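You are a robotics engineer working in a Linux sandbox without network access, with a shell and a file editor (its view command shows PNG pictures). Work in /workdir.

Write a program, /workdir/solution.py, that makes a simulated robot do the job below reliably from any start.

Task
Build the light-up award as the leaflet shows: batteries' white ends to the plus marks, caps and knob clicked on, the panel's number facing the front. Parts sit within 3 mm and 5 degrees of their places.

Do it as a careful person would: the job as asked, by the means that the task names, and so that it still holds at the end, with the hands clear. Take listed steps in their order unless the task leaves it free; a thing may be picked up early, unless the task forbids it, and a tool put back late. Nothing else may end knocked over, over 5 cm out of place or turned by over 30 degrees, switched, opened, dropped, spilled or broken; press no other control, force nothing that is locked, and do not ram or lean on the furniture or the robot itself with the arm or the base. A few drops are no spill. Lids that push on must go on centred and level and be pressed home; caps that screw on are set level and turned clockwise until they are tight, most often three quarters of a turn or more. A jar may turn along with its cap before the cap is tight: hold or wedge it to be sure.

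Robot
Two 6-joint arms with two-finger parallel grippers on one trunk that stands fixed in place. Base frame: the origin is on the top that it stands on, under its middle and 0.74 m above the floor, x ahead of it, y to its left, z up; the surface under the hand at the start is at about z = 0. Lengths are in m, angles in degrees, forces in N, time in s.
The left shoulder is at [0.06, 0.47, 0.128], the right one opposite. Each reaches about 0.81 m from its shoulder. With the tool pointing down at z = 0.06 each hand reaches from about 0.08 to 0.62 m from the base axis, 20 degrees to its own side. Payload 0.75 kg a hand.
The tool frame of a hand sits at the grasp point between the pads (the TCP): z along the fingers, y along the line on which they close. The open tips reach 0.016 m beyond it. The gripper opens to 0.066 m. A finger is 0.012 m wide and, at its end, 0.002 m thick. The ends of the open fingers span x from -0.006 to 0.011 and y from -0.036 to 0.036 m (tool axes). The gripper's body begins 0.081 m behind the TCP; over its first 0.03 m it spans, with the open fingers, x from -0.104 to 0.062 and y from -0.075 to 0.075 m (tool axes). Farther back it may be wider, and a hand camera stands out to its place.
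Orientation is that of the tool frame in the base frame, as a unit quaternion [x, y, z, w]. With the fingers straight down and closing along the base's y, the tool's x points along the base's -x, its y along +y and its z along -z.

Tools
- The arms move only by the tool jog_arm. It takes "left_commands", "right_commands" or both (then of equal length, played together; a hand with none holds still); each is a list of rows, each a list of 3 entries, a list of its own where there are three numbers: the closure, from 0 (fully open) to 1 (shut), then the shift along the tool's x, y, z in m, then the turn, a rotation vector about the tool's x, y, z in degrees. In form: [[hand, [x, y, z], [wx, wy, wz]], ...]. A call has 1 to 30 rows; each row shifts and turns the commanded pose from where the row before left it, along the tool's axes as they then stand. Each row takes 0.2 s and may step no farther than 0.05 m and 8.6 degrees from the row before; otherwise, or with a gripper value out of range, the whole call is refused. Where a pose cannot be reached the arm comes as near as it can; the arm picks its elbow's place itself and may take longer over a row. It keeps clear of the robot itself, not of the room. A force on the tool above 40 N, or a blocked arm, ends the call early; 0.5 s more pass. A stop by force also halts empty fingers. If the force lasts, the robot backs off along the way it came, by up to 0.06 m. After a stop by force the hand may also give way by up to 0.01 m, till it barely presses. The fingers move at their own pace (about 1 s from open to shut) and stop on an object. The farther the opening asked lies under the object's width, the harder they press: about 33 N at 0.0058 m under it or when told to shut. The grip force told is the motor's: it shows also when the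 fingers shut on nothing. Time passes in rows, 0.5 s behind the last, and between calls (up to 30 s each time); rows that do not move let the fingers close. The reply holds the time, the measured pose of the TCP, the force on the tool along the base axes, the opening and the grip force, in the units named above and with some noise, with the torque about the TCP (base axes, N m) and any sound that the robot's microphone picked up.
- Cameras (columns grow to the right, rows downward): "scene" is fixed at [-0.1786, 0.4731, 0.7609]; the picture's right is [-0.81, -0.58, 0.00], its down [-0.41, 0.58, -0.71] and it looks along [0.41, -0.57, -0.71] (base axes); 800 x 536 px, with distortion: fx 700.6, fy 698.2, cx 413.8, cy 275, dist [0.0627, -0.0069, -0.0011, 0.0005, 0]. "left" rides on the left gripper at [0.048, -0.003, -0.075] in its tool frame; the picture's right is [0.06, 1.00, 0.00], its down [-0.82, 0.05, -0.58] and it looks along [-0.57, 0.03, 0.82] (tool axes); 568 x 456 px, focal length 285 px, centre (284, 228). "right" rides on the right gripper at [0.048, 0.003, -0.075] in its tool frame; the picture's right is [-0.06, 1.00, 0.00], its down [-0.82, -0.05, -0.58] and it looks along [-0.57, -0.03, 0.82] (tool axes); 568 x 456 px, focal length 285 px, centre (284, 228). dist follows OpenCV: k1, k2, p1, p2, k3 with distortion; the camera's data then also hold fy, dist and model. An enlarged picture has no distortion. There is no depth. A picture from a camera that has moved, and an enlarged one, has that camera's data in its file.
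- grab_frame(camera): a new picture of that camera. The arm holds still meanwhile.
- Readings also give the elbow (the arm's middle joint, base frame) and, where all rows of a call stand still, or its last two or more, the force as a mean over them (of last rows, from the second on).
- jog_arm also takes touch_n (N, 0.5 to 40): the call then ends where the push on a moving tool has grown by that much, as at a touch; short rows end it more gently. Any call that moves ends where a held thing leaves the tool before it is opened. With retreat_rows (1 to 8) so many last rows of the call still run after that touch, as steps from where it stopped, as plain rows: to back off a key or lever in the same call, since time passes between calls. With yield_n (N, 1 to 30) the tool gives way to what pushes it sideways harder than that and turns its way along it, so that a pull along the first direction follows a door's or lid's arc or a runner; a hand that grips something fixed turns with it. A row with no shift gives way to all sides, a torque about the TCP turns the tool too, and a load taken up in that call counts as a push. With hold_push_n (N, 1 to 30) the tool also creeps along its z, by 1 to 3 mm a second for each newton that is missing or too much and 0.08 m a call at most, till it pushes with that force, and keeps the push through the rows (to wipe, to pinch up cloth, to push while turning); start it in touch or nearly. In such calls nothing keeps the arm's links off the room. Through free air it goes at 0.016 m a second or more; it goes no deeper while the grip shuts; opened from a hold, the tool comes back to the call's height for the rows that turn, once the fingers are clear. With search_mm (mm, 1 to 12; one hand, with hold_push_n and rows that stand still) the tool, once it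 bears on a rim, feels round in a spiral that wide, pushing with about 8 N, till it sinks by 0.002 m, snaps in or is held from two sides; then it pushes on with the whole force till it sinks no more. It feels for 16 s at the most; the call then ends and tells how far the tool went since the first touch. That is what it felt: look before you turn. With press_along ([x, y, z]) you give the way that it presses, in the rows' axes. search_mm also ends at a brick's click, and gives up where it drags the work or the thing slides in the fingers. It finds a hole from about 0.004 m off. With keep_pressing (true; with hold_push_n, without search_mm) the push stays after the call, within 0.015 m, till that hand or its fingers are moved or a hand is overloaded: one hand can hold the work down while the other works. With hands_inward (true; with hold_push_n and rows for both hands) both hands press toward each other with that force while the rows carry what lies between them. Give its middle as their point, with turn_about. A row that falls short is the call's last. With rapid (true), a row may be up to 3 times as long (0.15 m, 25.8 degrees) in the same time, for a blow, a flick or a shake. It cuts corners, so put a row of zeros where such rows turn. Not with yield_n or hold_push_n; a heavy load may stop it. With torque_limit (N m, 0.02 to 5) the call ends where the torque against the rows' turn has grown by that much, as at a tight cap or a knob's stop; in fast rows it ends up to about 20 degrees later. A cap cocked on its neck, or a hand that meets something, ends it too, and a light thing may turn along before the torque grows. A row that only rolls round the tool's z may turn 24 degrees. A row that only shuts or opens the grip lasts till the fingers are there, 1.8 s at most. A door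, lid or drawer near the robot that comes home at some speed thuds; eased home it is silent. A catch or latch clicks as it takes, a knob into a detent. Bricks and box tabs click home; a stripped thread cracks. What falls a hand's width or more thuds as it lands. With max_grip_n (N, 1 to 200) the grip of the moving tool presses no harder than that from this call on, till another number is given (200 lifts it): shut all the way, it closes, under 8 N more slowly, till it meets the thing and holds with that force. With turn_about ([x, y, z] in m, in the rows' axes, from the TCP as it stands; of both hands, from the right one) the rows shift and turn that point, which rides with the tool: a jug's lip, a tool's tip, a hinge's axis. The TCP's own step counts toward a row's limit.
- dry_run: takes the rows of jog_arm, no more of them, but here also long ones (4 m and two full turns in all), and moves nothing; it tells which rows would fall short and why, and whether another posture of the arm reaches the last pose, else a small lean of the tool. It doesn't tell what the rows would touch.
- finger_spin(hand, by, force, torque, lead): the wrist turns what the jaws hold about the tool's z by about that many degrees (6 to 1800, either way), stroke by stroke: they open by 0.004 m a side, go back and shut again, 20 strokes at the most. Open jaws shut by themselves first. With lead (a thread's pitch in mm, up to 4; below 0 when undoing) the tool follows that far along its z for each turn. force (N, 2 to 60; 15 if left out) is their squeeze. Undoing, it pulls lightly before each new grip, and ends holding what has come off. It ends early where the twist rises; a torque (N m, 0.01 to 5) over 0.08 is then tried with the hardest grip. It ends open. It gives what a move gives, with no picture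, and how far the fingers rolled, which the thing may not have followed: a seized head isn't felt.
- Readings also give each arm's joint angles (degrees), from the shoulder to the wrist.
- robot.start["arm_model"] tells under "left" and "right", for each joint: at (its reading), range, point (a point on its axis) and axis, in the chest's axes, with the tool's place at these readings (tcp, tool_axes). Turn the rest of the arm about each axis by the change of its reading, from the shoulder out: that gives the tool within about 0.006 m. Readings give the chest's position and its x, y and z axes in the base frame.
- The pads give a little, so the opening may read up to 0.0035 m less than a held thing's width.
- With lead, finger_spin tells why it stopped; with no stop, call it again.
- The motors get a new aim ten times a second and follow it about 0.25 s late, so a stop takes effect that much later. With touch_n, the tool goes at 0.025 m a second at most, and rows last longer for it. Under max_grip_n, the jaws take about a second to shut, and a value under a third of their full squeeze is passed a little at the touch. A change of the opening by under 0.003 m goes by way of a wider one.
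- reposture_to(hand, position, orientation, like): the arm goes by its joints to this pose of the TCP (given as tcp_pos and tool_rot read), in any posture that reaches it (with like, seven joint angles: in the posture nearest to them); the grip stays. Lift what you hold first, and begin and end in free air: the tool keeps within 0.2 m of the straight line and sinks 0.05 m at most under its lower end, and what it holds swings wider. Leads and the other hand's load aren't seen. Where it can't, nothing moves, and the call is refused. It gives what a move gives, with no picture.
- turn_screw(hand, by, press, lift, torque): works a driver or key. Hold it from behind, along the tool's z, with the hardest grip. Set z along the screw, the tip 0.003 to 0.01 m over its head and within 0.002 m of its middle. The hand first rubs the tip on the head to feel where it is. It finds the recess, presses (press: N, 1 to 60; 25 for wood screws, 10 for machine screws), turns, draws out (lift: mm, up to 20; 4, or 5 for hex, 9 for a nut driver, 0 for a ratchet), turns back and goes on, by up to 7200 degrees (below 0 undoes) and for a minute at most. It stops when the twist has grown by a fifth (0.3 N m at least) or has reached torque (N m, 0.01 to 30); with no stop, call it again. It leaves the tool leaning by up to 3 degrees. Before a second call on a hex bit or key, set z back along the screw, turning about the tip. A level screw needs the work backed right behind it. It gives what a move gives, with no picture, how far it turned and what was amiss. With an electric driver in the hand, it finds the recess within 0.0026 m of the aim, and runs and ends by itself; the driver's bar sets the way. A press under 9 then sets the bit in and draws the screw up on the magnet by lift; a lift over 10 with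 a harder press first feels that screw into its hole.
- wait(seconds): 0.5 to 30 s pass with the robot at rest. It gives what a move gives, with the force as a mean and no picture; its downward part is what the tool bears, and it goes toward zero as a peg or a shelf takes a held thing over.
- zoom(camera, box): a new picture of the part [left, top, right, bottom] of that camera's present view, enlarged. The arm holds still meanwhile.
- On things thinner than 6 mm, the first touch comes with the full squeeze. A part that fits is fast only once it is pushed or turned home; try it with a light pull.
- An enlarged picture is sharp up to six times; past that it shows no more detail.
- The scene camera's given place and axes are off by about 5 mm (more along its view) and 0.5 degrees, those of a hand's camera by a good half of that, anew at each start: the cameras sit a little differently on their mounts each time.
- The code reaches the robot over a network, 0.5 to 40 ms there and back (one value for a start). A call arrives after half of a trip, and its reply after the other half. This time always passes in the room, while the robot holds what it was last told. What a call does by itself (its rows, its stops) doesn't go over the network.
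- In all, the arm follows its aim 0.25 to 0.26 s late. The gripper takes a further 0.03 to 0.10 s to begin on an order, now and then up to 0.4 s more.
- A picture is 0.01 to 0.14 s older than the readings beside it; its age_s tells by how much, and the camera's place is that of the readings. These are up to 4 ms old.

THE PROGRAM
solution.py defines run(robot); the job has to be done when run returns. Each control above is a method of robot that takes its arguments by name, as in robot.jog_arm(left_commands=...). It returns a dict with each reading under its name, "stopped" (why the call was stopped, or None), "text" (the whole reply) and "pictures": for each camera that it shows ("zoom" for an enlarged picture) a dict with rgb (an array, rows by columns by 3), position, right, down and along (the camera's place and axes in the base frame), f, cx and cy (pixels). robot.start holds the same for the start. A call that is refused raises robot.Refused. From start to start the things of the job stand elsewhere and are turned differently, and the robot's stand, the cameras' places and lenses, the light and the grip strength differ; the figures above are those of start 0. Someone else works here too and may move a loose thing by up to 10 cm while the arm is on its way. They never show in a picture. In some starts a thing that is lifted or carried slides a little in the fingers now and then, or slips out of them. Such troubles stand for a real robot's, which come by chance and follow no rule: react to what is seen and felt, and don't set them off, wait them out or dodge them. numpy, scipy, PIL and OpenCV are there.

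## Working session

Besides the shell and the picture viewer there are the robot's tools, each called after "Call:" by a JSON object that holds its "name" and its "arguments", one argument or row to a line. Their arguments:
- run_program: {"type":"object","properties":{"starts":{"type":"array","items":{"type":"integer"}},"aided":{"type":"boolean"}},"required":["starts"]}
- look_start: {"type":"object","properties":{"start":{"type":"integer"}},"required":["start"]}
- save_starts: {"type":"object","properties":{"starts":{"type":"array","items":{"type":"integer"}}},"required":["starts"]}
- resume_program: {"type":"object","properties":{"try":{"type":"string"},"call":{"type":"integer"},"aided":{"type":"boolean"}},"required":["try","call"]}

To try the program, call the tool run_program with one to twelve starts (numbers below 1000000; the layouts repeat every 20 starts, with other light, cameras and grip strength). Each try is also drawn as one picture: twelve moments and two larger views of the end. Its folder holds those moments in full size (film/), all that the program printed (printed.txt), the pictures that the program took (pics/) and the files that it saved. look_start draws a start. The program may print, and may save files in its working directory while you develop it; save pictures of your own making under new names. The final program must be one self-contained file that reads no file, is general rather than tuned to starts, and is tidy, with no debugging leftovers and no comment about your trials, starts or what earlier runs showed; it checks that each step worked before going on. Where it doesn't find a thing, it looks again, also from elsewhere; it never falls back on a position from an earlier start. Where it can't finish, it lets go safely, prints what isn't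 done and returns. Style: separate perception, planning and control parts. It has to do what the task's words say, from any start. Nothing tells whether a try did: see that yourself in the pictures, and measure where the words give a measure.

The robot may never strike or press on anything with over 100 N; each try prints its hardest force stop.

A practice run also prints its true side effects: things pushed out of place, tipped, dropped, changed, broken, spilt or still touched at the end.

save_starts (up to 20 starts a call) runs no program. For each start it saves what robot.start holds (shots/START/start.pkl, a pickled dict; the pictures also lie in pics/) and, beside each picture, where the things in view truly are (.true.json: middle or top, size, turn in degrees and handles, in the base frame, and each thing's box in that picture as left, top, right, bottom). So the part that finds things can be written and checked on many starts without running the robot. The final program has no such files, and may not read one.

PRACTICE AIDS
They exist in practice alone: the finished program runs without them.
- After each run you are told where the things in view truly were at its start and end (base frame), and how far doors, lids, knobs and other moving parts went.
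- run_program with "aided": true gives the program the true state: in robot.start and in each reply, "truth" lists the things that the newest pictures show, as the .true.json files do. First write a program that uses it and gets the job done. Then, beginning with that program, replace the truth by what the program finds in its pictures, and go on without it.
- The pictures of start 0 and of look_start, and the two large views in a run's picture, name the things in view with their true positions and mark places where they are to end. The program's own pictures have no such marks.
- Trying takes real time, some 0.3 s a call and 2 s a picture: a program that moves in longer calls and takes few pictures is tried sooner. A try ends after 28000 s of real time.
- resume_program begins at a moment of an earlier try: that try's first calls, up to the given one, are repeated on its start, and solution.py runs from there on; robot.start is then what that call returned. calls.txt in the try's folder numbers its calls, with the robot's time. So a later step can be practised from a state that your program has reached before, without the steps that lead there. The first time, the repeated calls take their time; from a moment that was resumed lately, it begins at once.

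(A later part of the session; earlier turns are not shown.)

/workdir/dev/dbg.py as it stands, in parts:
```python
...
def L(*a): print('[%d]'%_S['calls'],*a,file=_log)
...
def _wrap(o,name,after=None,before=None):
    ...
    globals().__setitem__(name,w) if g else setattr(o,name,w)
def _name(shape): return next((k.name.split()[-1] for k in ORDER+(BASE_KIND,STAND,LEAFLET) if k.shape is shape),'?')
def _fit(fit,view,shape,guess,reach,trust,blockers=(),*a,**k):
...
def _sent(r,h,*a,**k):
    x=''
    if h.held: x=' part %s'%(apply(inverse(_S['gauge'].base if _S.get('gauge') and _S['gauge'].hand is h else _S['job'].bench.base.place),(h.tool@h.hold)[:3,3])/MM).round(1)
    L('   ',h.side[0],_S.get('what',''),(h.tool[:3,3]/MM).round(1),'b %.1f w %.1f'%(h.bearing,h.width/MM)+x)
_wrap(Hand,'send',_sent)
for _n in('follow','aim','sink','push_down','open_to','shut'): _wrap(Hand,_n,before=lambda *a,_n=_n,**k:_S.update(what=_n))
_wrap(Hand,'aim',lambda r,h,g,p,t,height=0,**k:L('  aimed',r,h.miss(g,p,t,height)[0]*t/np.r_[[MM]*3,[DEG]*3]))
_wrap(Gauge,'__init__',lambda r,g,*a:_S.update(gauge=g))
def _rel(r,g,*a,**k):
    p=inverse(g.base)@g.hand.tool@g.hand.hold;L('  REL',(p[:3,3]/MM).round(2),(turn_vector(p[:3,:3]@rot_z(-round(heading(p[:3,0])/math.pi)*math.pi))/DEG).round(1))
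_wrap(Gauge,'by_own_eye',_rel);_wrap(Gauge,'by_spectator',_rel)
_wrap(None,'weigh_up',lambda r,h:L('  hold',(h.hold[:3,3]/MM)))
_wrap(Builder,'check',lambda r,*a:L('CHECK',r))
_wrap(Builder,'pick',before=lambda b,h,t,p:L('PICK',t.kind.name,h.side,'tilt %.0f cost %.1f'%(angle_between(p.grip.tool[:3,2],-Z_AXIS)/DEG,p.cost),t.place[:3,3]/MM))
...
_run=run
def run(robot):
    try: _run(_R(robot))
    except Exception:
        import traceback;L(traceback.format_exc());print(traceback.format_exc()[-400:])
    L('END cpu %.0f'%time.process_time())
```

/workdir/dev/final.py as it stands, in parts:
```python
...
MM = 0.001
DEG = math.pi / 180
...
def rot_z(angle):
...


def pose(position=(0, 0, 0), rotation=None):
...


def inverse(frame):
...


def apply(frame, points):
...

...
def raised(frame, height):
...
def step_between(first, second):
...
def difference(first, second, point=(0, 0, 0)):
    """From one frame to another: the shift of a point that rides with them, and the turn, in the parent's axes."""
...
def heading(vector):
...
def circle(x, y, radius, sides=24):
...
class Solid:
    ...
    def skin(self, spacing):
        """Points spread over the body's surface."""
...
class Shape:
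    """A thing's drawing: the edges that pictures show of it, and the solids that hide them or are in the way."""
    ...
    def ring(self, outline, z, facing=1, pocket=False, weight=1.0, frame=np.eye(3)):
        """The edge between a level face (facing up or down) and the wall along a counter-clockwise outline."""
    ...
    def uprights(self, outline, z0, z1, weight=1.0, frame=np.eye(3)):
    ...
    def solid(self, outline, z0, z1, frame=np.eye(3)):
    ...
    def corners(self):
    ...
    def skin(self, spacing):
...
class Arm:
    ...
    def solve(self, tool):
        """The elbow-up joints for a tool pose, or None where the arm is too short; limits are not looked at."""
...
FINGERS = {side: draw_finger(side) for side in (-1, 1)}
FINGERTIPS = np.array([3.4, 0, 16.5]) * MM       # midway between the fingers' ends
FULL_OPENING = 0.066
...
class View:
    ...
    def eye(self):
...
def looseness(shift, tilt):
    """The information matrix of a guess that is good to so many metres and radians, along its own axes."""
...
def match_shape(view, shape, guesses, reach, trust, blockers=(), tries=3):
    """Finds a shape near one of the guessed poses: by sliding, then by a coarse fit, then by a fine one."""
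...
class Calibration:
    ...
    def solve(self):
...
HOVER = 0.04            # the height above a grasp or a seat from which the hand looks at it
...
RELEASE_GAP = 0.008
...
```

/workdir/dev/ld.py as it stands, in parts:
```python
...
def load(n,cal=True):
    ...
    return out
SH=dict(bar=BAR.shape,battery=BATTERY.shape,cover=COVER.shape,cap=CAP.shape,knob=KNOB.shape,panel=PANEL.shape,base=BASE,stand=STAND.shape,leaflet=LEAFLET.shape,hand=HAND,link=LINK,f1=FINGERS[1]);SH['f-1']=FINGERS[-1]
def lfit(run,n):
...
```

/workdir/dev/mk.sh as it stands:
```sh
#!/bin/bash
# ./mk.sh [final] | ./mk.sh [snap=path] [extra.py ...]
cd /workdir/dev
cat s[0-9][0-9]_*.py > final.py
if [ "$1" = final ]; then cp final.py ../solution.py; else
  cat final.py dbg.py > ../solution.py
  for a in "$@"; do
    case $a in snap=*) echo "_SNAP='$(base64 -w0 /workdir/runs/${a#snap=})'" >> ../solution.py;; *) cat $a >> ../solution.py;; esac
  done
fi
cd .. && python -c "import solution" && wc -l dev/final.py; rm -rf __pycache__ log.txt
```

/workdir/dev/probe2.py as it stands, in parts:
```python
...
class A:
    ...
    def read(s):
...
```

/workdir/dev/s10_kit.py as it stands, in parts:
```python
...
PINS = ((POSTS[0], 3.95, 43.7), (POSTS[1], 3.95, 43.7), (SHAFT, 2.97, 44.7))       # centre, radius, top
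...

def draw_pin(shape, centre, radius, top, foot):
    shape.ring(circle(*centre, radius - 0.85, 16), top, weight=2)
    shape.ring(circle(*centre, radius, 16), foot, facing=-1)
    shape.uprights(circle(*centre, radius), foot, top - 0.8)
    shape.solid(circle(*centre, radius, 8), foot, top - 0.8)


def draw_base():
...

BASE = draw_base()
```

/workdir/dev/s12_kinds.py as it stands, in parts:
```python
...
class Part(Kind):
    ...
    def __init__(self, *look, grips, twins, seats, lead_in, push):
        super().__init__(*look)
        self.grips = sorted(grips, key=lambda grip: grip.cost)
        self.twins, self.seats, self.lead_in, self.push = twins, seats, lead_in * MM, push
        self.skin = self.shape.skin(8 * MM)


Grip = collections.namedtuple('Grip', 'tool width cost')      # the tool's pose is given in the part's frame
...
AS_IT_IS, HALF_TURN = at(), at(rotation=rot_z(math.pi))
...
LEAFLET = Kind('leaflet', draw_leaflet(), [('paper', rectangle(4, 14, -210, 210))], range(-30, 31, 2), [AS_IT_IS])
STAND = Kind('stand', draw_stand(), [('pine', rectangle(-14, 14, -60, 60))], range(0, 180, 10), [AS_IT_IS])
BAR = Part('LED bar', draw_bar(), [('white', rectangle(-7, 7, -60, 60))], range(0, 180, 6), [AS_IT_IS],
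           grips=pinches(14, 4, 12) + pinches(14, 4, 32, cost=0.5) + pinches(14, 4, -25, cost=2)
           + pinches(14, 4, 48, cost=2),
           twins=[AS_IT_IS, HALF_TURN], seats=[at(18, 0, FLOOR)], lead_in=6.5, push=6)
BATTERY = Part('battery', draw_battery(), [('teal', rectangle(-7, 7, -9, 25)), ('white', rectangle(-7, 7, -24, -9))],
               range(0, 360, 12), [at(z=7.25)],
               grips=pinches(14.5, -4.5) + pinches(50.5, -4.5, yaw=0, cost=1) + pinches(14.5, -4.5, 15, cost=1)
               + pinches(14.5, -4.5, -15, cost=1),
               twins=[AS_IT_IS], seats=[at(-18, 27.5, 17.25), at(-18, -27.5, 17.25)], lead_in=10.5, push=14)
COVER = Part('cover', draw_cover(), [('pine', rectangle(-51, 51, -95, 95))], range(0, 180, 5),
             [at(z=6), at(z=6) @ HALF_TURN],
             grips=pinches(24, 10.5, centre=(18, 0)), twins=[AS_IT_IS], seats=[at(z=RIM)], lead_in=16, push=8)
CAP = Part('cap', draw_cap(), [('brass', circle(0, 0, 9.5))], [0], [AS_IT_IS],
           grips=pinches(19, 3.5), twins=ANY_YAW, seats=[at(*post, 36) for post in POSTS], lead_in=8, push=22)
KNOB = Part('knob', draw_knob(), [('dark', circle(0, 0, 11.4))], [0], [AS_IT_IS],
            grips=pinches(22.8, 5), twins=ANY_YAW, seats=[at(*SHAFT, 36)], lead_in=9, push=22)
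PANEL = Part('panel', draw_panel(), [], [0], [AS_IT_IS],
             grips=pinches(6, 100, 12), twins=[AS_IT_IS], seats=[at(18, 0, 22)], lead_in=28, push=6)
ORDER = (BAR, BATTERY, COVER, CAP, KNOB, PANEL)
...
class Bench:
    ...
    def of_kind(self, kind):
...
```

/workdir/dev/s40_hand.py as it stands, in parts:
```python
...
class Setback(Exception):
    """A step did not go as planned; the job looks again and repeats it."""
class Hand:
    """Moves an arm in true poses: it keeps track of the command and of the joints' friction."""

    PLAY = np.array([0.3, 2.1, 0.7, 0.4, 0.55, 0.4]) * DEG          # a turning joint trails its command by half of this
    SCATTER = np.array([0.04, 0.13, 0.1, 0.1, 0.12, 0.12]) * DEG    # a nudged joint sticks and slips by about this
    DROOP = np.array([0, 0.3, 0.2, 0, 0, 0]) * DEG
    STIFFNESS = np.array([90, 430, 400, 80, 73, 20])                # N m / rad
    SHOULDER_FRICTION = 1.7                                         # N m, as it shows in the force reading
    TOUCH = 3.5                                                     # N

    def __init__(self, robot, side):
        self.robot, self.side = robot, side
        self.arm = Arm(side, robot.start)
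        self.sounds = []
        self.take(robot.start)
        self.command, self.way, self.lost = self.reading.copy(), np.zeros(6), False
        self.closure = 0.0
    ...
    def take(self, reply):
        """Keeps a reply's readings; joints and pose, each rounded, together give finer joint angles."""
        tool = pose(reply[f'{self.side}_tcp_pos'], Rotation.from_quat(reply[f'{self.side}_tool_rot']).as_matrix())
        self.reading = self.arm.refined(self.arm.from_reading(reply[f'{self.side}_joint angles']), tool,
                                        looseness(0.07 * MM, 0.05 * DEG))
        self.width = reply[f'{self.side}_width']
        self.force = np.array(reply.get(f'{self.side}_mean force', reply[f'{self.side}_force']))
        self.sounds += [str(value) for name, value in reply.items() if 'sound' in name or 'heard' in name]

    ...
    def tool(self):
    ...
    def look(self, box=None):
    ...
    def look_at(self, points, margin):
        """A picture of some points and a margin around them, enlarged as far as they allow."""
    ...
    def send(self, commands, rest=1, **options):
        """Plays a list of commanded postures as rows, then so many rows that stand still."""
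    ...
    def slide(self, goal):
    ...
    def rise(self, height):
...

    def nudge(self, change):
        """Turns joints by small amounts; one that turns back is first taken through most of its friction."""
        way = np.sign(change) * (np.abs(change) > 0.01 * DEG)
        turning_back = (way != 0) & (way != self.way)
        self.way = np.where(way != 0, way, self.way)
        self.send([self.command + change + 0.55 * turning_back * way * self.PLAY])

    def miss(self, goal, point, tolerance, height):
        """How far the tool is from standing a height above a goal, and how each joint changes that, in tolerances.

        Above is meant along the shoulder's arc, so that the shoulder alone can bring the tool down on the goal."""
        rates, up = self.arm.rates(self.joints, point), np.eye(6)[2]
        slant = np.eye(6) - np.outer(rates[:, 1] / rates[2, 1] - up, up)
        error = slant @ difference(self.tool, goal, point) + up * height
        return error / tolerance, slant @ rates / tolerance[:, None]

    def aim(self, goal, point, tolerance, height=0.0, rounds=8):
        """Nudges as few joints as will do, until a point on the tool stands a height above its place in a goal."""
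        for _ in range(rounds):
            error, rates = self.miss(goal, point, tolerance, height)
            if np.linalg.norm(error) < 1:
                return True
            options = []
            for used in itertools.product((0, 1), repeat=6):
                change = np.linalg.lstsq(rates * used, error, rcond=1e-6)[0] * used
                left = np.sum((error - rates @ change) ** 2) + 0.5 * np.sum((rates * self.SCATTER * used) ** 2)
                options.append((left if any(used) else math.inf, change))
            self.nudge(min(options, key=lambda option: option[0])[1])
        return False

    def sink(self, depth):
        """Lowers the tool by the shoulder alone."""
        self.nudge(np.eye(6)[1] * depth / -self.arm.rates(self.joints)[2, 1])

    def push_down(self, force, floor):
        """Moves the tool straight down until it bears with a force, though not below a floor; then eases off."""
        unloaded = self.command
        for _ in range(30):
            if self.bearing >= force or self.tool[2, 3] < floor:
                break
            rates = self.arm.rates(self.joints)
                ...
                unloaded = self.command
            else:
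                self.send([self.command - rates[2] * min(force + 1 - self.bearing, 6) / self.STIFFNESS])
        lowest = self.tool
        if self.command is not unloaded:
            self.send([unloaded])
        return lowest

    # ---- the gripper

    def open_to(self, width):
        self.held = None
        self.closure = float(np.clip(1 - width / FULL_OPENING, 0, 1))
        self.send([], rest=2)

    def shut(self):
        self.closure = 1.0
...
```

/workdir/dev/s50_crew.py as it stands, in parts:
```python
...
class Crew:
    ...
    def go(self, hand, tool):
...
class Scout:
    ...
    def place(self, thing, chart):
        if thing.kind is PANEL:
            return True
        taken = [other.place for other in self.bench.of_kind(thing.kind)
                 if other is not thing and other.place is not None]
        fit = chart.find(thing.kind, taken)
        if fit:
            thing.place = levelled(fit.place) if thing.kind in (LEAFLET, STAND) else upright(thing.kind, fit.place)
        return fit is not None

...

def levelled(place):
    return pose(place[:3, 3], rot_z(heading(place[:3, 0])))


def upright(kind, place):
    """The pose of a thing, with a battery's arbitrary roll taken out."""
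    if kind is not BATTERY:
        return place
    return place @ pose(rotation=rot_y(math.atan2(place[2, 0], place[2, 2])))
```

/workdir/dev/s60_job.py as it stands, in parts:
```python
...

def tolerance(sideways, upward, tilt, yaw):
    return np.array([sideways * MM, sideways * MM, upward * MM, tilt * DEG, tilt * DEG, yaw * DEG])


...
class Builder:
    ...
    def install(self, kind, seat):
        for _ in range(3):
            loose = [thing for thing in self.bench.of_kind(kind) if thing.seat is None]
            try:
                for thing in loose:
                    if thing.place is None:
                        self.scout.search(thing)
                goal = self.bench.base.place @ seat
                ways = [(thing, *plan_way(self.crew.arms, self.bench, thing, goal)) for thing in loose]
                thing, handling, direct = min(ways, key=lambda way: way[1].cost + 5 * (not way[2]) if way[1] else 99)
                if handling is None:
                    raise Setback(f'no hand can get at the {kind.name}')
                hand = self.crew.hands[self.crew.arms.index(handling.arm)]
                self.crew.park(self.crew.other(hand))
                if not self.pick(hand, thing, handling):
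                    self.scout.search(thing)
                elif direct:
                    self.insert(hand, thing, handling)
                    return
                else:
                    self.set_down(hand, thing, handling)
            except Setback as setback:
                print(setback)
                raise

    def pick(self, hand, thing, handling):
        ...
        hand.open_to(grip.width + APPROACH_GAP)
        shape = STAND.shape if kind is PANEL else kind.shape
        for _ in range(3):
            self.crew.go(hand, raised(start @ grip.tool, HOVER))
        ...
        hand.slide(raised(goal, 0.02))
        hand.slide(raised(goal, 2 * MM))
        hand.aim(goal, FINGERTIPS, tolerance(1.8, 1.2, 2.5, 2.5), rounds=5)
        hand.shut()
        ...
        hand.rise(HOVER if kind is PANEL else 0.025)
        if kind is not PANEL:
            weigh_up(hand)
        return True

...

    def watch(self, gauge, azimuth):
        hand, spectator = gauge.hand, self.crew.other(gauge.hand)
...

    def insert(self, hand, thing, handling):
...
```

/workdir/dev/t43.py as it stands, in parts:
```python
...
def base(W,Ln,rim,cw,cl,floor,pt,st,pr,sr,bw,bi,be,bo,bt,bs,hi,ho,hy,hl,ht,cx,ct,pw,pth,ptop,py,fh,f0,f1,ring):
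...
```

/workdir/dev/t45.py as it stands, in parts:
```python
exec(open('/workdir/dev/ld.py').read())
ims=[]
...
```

View /tmp/m.png

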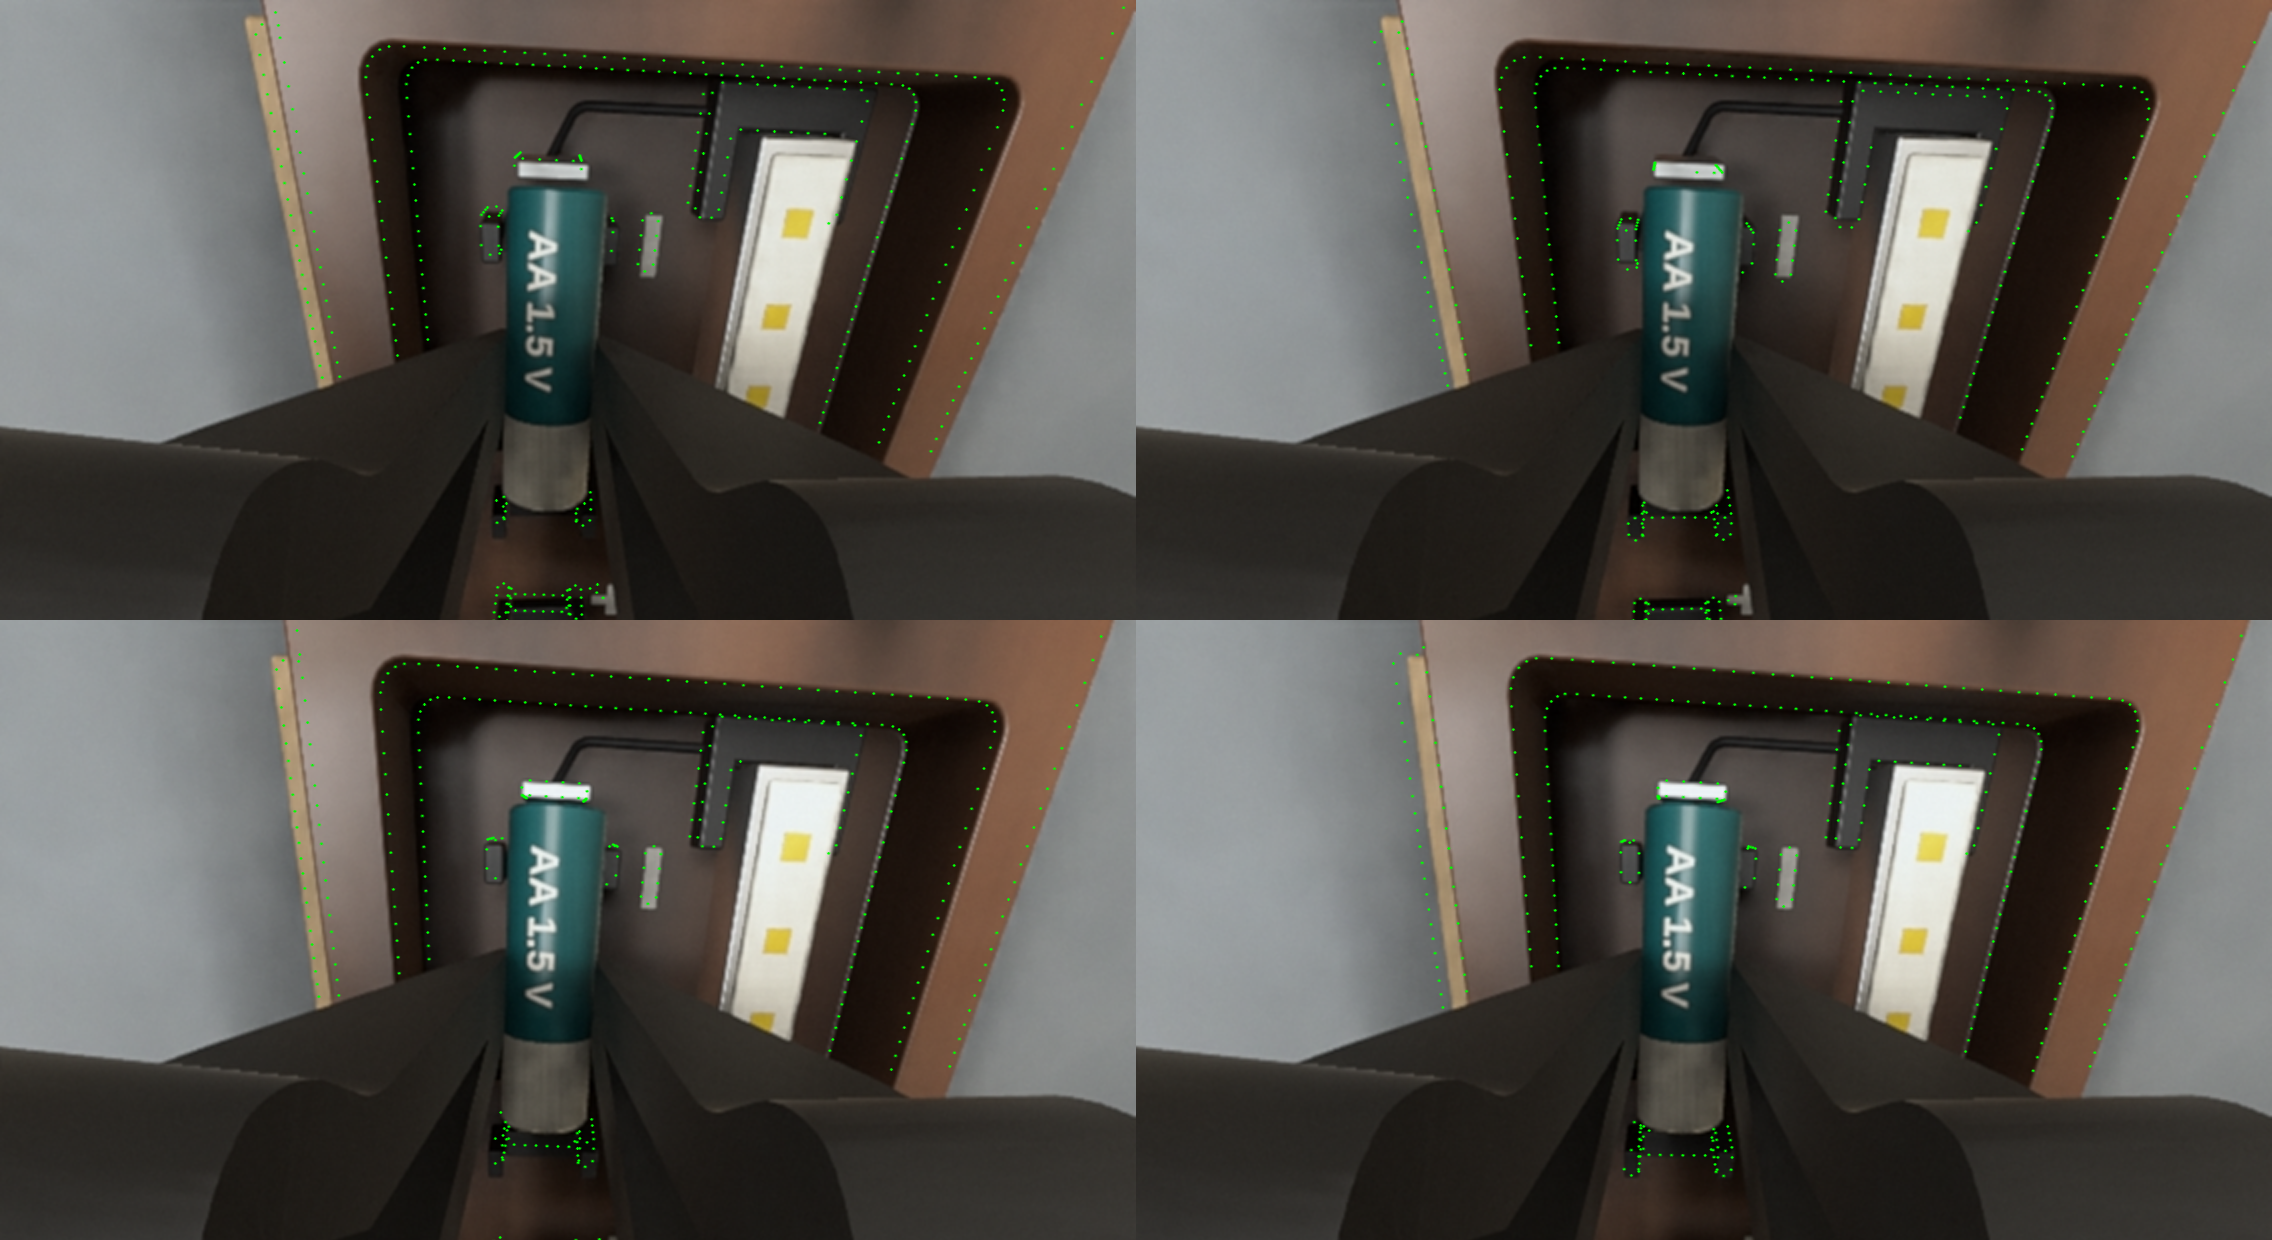

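```bash
cd /workdir/dev; python - <<'E'
s=open('s40_hand.py').read()
a=s.index('    def nudge');b=s.index('    # ---- the gripper')
s=s[:a]+'''    def nudge(self, change):
        """Turns joints by small amounts; one that turns back is first taken through most of its friction."""
        way = np.where(np.abs(change) > 0.01 * DEG, np.sign(change), self.way)
        slack, self.way = (way - self.way) * self.SLACK, way
        self.send([self.command + change + slack], rest=2)

    def relax(self):
        """Takes the strain off all joints but the shoulder, so that their friction holds them where they are."""
        way = self.way * np.eye(6)[1]
        slack, self.way = (way - self.way) * self.SLACK, way
        self.send([self.command + slack], rest=2)

    def miss(self, goal, point, height=0.0):
        """How far a point on the tool is from standing a height above its place in a goal, and how each joint changes
        that. Above is meant along the shoulder's arc, so that the shoulder alone can bring it down on the goal."""
        rates, up = self.arm.rates(self.joints, point), np.eye(6)[2]
        slant = np.eye(6) - np.outer(rates[:, 1] / rates[2, 1] - up, up)
        return slant @ difference(self.tool, goal, point) + up * height, slant @ rates

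    def height_over(self, goal, point):
        return -difference(self.tool, goal, point)[2]

    def aim(self, goal, point, tolerance, height=0.0, joints=range(6), rounds=6):
        """Nudges as few of some joints as will do, until the miss is within a tolerance."""
        sets = [np.isin(range(6), chosen) for count in range(1, 7) for chosen in itertools.combinations(joints, count)]
        for _ in range(rounds):
            error, rates = self.miss(goal, point, height)
            error, rates = error / tolerance, rates / tolerance[:, None]
            if np.linalg.norm(error) < 1:
                return True
            changes = [np.linalg.lstsq(rates * used, error, rcond=1e-6)[0] * used for used in sets]
            left = [np.sum((error - rates @ change) ** 2) + 0.5 * np.sum((rates * self.SCATTER * used) ** 2)
                    for used, change in zip(sets, changes)]
            self.nudge(changes[np.argmin(left)])
        return np.linalg.norm(self.miss(goal, point, height)[0] / tolerance) < 1

    def sink_to(self, goal, point, height):
        """Lowers the tool by the shoulder alone, until it is no higher than that above a goal; False if it is held up."""
        for _ in range(15):
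            above = self.height_over(goal, point) - height
            if above <= 0 or self.bearing > self.TOUCH:
                return above <= 0
            self.nudge(np.eye(6)[1] * np.clip(0.6 * above, 1.5 * MM, 4 * MM) / -self.arm.rates(self.joints)[2, 1])
        return False

    def push_down(self, force, floor):
        """Moves the tool straight down until it bears with a force or something clicks, though not below a floor."""
        heard = len(self.sounds)
        for _ in range(30):
            if self.bearing >= force or self.tool[2, 3] < floor or len(self.sounds) > heard:
                break
            rates = self.arm.rates(self.joints)
            if self.bearing < self.TOUCH:
                change = np.linalg.solve(rates, np.eye(6)[2] * -3 * MM)
            else:
                change = -rates[2] * min(force + 2 - self.bearing, 8) / self.STIFFNESS
            self.send([self.command + change], rest=2)

    def ease_off(self):
        for _ in range(3):
            if self.bearing > self.TOUCH:
                self.send([self.command + self.arm.rates(self.joints)[2] * self.bearing / self.STIFFNESS], rest=2)

'''+s[b:]
s=s.replace('''    SCATTER =''','''    SLACK = np.array([0.1, 0.8, 0.2, 0.12, 0.16, 0.12]) * DEG       # half of what a command surely has to make up
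    SCATTER =''').replace("TOUCH = 3.5 ","TOUCH = 4.0 ")
s=s.replace("self.sounds += [str(value) for name, value in reply.items() if 'sound' in name or 'heard' in name]","self.sounds += [reply['heard']] if 'heard' in reply else []")
open('s40_hand.py','w').write(s)
E
cat > s55_gauge.py <<'E'


# ======================================================================================================================
# Perception: measuring a part in the fingers, and its seat
# ======================================================================================================================

def measure(view, shape, guess, reach, trust, blockers=(), yaws=(0,)):
    guesses = [pose(guess[:3, 3], rot_z(yaw * DEG) @ guess[:3, :3]) for yaw in yaws]
    return match_shape(view, shape, guesses, reach, trust, blockers)


def weigh_up(hand):
    """Measures how the held part sits between the fingers."""
    shape, place = hand.load()[0]
    view = hand.look_at(apply(place, shape.corners()), 6 * MM)
    axes = np.kron(np.eye(2), hand.hold[:3, :3])
    trust = axes.T @ looseness(np.array([2, 1, 2]) * MM, np.array([1, 4, 1]) * DEG) @ axes
    fit = measure(view, shape, view.tool @ hand.hold, 4 * MM, trust)
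    if fit.support < 0.4:
        raise Setback(f'the {hand.held.kind.name} does not sit in the fingers as it should')
    hand.hold = inverse(view.tool) @ fit.place


class Gauge:
    """Keeps track of where the base is as one hand's own readings have it."""

    def __init__(self, bench, hand):
        self.bench, self.hand, self.base = bench, hand, bench.base.place

    def built_in(self):
        return [(thing.kind.shape, self.base @ thing.seat) for thing in self.bench.parts if thing.seat is not None]

    def sight_base(self):
        """Finds the base by its own edges or, once that is on, by those of the cover."""
        cover, view = self.bench.of_kind(COVER)[0], self.hand.look()
        shape, offset = (BASE, AS_IT_IS) if cover.seat is None else (COVER.shape, cover.seat)
        above = [(other, place) for other, place in self.built_in()
                 if shape is BASE or other not in (BAR.shape, BATTERY.shape, COVER.shape)]
        pins = [] if shape is BASE else [(pin, self.base) for pin in PIN_SHAPES]
        fit = measure(view, shape, self.base @ offset, 6 * MM, looseness(2 * MM, 0.7 * DEG),
                      above + pins + self.hand.load())
        if fit.support < 0.45 or fit.count < 30:
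            raise Setback('the base is not where it should be')
        self.base = fit.place @ inverse(offset)
        return view

    def sight_pin(self, seat):
        """The seat on a pin; the cover, by which the base was found, has some play around the pins."""
        pin = min(PIN_SHAPES, key=lambda pin: np.linalg.norm(pin.corners().mean(axis=0) - seat[:3, 3]))
        view = self.hand.look_at(apply(self.base, pin.corners()), 8 * MM)
        fit = measure(view, pin, self.base, 2.5 * MM, looseness(np.array([1, 1, 0.15]) * MM, 0.01 * DEG),
                      self.hand.load())
        return inverse(self.base) @ fit.place @ seat if fit.support > 0.5 else seat
E
python - <<'E'
s=open('/workdir/dev/s10_kit.py').read()
s=s.replace('''def draw_pin(shape, centre, radius, top, foot):
    shape.ring(circle(*centre, radius - 0.85, 16), top, weight=2)
    shape.ring(circle(*centre, radius, 16), foot, facing=-1)
    shape.uprights(circle(*centre, radius), foot, top - 0.8)
    shape.solid(circle(*centre, radius, 8), foot, top - 0.8)
''','''def draw_pin(shape, centre, radius, top, foot, foot_weight=1.0):
    shape.ring(circle(*centre, radius - 0.85, 16), top, weight=2)
    shape.ring(circle(*centre, radius, 16), foot, facing=-1, weight=foot_weight)
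    shape.uprights(circle(*centre, radius), foot, top - 0.8)
    shape.solid(circle(*centre, radius, 8), foot, top - 0.8)
    return shape
''').replace("BASE = draw_base()\n","BASE = draw_base()\nPIN_SHAPES = [draw_pin(Shape(0.6), *pin, foot=36, foot_weight=0) for pin in PINS]       # what sticks out of the cover\n")
open('/workdir/dev/s10_kit.py','w').write(s)

s=open('/workdir/dev/s60_job.py').read()
a=s.index('    def watch');b=s.index('def run(')
s=s[:a]+'''    def insert(self, hand, thing, handling, gauge):
        kind, seat = thing.kind, inverse(self.bench.base.place) @ handling.goal
        fine = tolerance(0.4, 50, 2, 0.35 if kind.radius > 0.05 else 1 if kind is BATTERY else 20)
        rough = tolerance(1.5, 4, 1, 1 if len(kind.twins) < 3 else 20)
        aimed = seat

        def entry():
            return gauge.base @ raised(aimed, kind.lead_in) @ inverse(hand.hold)

        self.crew.go(hand, raised(entry(), SIGHTING_HEIGHT))
        for attempt in range(4):
            weigh_up(hand)
            if kind is not COVER:
                gauge.sight_base()
            if kind in (CAP, KNOB):
                aimed = gauge.sight_pin(seat)
            point = apply(hand.hold, kind.foot)
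            hand.slide(raised(entry(), 9 * MM))
            hand.aim(entry(), point, rough, 9 * MM, rounds=3)
            hand.sink_to(entry(), point, 5 * MM)
            weigh_up(hand)
            if kind not in (COVER, CAP, KNOB):
                gauge.sight_base()
            point = apply(hand.hold, kind.foot)
            for _ in range(3):
                hand.aim(entry(), point, fine, joints=(0, 3, 4, 5))
                hand.relax()
                if hand.aim(entry(), point, 1.2 * fine, rounds=0):
                    break
            if hand.sink_to(entry(), point, -3 * MM):
                break
            weigh_up(hand)
            hand.slide(raised(entry(), SIGHTING_HEIGHT))
        else:
            raise Setback(f'the {kind.name} does not go in')
        hand.push_down(kind.push, entry()[2, 3] - kind.lead_in - 8 * MM)
        hand.ease_off()
        hand.open_to(handling.grip.width + RELEASE_GAP)
        thing.seat, thing.place = seat, self.bench.base.place @ seat
        hand.rise(HOVER)
        self.check(hand, thing, gauge)

    def check(self, hand, thing, gauge):
        view = gauge.sight_base()
        place = gauge.base @ thing.seat
        fit = measure(view, thing.kind.shape, place, 6 * MM, looseness(3 * MM, 3 * DEG),
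                      [(BASE, gauge.base)] if thing.kind in (BAR, BATTERY) else [])
        return step_between(place, fit.place)


'''+s[b:]
s=s.replace('''                if not self.pick(hand, thing, handling):''','''                gauge = Gauge(self.bench, hand)
                if kind is COVER and direct:
                    hand.open_to(FULL_OPENING)
                    self.crew.go(hand, raised(handling.goal @ handling.grip.tool, kind.lead_in + SIGHTING_HEIGHT))
                    gauge.sight_base()
                if not self.pick(hand, thing, handling):''').replace("self.insert(hand, thing, handling)\n","self.insert(hand, thing, handling, gauge)\n")
s=s.replace("def tolerance(","SIGHTING_HEIGHT = 0.025\n\n\ndef tolerance(")
s=s.replace("""        if kind is not PANEL:
            weigh_up(hand)
""","""        weigh_up(hand)
""").replace("hand.aim(goal, FINGERTIPS, tolerance(1.8, 1.2, 2.5, 2.5), rounds=5)","hand.aim(goal, FINGERTIPS, tolerance(1.8, 4, 2.5, 2.5), 3 * MM, rounds=3)\n        hand.sink_to(goal, FINGERTIPS, 1 * MM)").replace("hand.slide(raised(goal, 2 * MM))","hand.slide(raised(goal, 4 * MM))")
s=s.replace("""        shape = STAND.shape if kind is PANEL else kind.shape
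""","""        shape = STAND.shape if kind is PANEL else kind.shape
""")
open('/workdir/dev/s60_job.py','w').write(s)

s=open('/workdir/dev/s12_kinds.py').read()
s=s.replace("        self.skin = self.shape.skin(8 * MM)\n","        self.skin = self.shape.skin(8 * MM)\n        self.foot = np.r_[self.middle[:2], self.skin[:, 2].min()]\n")
s=s.replace("lead_in=6.5, push=6","lead_in=6.5, push=14").replace("lead_in=16, push=8","lead_in=16, push=12").replace("lead_in=28, push=6","lead_in=28, push=12")
open('/workdir/dev/s12_kinds.py','w').write(s)

s=open('/workdir/dev/s50_crew.py').read()
s=s.replace("thing.place = levelled(fit.place) if thing.kind in (LEAFLET, STAND) else upright(thing.kind, fit.place)","thing.place = self.bench.grounded(thing.kind, fit.place)")
a=s.index('def levelled');b=s.index('def upright(')
s=s[:a]+s[b:]
open('/workdir/dev/s50_crew.py','w').write(s)
s=open('/workdir/dev/s12_kinds.py').read()
s+='''
    def grounded(self, kind, place):
        """A roughly measured pose, set level on the ground; the cover may lean on a rail and is left as it is."""
        if kind is COVER:
            return place
        ground = self.ground(place[:2, 3]) if kind is not LEAFLET else 0.0
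        return pose([*place[:2, 3], ground], rot_z(heading(place[:3, 1]) - math.pi / 2)) @ kind.rests[0]
'''
open('/workdir/dev/s12_kinds.py','w').write(s)

s=open('/workdir/dev/dbg.py').read()
s=s.replace("('follow','aim','sink','push_down','open_to','shut')","('follow','aim','sink_to','relax','ease_off','push_down','open_to','shut')")
s=s.replace("L('  aimed',r,h.miss(g,p,t,height)[0]*t/np.r_[[MM]*3,[DEG]*3])","L('  aimed',r,h.miss(g,p,height)[0]/np.r_[[MM]*3,[DEG]*3])")
s=s.replace("_wrap(Gauge,'by_own_eye',_rel);_wrap(Gauge,'by_spectator',_rel)","_wrap(Gauge,'sight_base',lambda r,g:g.hand.held and _rel(r,g))")
s=s.replace("L('  hold',(h.hold[:3,3]/MM))","L('  hold',(h.hold[:3,3]/MM),'up',h.hold[:2,2]/DEG)").replace("L('CHECK',r)","L('CHECK',r/np.r_[[MM]*3,[DEG]*3])")
s=s.replace("if k.shape is shape),'?')","if k.shape is shape),'pin%d'%PIN_SHAPES.index(shape) if shape in PIN_SHAPES else '?')")
s=s.replace("'b %.1f w %.1f'%(h.bearing,h.width/MM)+x)","'b %.1f w %.1f'%(h.bearing,h.width/MM)+x);_S.setdefault('hist',[]).append((_S['calls'],h.side,_S.get('what'),h.command.copy(),h.reading.copy(),h.force,h.bearing))")
s=s.replace("    L('END cpu","    pickle.dump(_S.get('hist'),open('hist.pkl','wb'))\n    L('END cpu")
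open('/workdir/dev/dbg.py','w').write(s)
s=open('/workdir/dev/ld.py').read()
s=s.replace("SH['f-1']=FINGERS[-1]","SH['f-1']=FINGERS[-1];SH.update({'pin%d'%i:p for i,p in enumerate(PIN_SHAPES)})")
open('/workdir/dev/ld.py','w').write(s)
E
./mk.sh snap=010_start103/snap_75.pkl
```

```text
1879 dev/final.py
```

Call:
{"name": "resume_program", "arguments": {
  "try": "010_start103",
  "call": 75
}}

```text
start 103: the program ran to its end; ended at 793 s after 501 calls; force stops 0; side effects: ls panel is still touched; picture: runs/014_start103/film.png
truly, at the start (base frame, m): led bar middle [0.365, 0.065, 0.023], turned 83.0 degrees; slotted cover middle [0.338, -0.319, 0.033], turned 30.0 degrees; engraved panel middle [0.392, 0.25, 0.082], turned -90.0 degrees; teal battery middle [0.134, -0.048, 0.022], turned -6.0 degrees; teal battery middle [0.175, 0.259, 0.022], turned 68.0 degrees; dome cap middle [0.174, -0.09, 0.022], turned 68.0 degrees; dome cap middle [0.192, -0.24, 0.022], turned -90.0 degrees; dimmer knob middle [0.192, -0.31, 0.023], turned -90.0 degrees; light base middle [0.257, 0.0, 0.038], turned -90.0 degrees; light kit board middle [0.277, 0.0, 0.019], turned -90.0 degrees; light-up award leaflet middle [0.558, 0.0, 0.133], turned -90.0 degrees
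truly, at the end (base frame, m): led bar middle [0.277, 0.0, 0.029], turned 90.0 degrees; slotted cover middle [0.259, 0.001, 0.054], turned -90.0 degrees; engraved panel middle [0.281, -0.003, 0.157], turned -90.0 degrees; dome cap middle [0.276, -0.081, 0.058], turned 83.0 degrees; dome cap middle [0.276, 0.081, 0.058], turned 90.0 degrees; dimmer knob middle [0.23, -0.081, 0.06], turned 7.0 degrees; light base middle [0.258, 0.0, 0.038], turned -90.0 degrees; light kit board middle [0.277, 0.0, 0.019], turned -90.0 degrees; light-up award leaflet middle [0.558, 0.0, 0.133], turned -90.0 degrees
the panel does not go in
, in build
    self.install(kind, seat)
    ~~~~~~~~~~~~^^^^^^^^^^^^
  File "solution.py", line 1905, in w
    r=f(*a,**k)
  File "solution.py", line 1782, in install
    self.insert(hand, thing, handling, gauge)
    ~~~~~~~~~~~^^^^^^^^^^^^^^^^^^^^^^^^^^^^^^
  File "solution.py", line 1862, in insert
    raise Setback(f'the {kind.name} does not go in')
<run_path>.Setback: the panel does not go in
```

```bash
cd /workdir; ls dev; wc -l dev/s*.py dev/dbg.py; cat dev/mk.sh 2>/dev/null || cat mk.sh; ls runs/014_start103 | head -50
```

```text
P.pkl
ba.py
bm.py
bm2.py
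dbg.py
e1.py
final.py
fits.pkl
fits2.pkl
kin0.py
ld.py
mk.sh
p1.py
p2.py
p3.py
p4.py
p5.py
plot.py
probe2.py
probe3.py
probe_lib.py
rect.py
s00_head.py
s05_kin.py
s10_kit.py
s11_parts.py
s12_kinds.py
s20_fit.py
s22_find.py
s25_cal.py
s30_plan.py
s32_grasp.py
s40_hand.py
s50_crew.py
s55_gauge.py
s60_job.py
t1.py
t10.py
t11.py
t12.py
t13.py
t14.py
t15.py
t16.py
t17.py
t18.py
t19.py
t2.py
t20.py
t21.py
t22.py
t3.py
t30.py
t31.py
t32.py
t4.py
t40.py
t41.py
t42.py
t43.py
t44.py
t45.py
t5.py
t6.py
t7.py
tb.py
  253 dev/s00_head.py
   75 dev/s05_kin.py
   64 dev/s10_kit.py
  139 dev/s11_parts.py
  113 dev/s12_kinds.py
  244 dev/s20_fit.py
  148 dev/s22_find.py
   89 dev/s25_cal.py
  137 dev/s30_plan.py
   73 dev/s32_grasp.py
  207 dev/s40_hand.py
  126 dev/s50_crew.py
   53 dev/s55_gauge.py
  158 dev/s60_job.py
   80 dev/dbg.py
 1959 total
#!/bin/bash
# ./mk.sh [final] | ./mk.sh [snap=path] [extra.py ...]
cd /workdir/dev
cat s[0-9][0-9]_*.py > final.py
if [ "$1" = final ]; then cp final.py ../solution.py; else
  cat final.py dbg.py > ../solution.py
  for a in "$@"; do
    case $a in snap=*) echo "_SNAP='$(base64 -w0 /workdir/runs/${a#snap=})'" >> ../solution.py;; *) cat $a >> ../solution.py;; esac
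  done
fi
cd .. && python -c "import solution" && wc -l dev/final.py; rm -rf __pycache__ log.txt
calls.txt
film
film.png
fits
hist.pkl
log.txt
pics
printed.txt
snap_115.pkl
snap_154.pkl
snap_213.pkl
snap_264.pkl
snap_339.pkl
snap_379.pkl
snap_417.pkl
snap_75.pkl
solution.py
```

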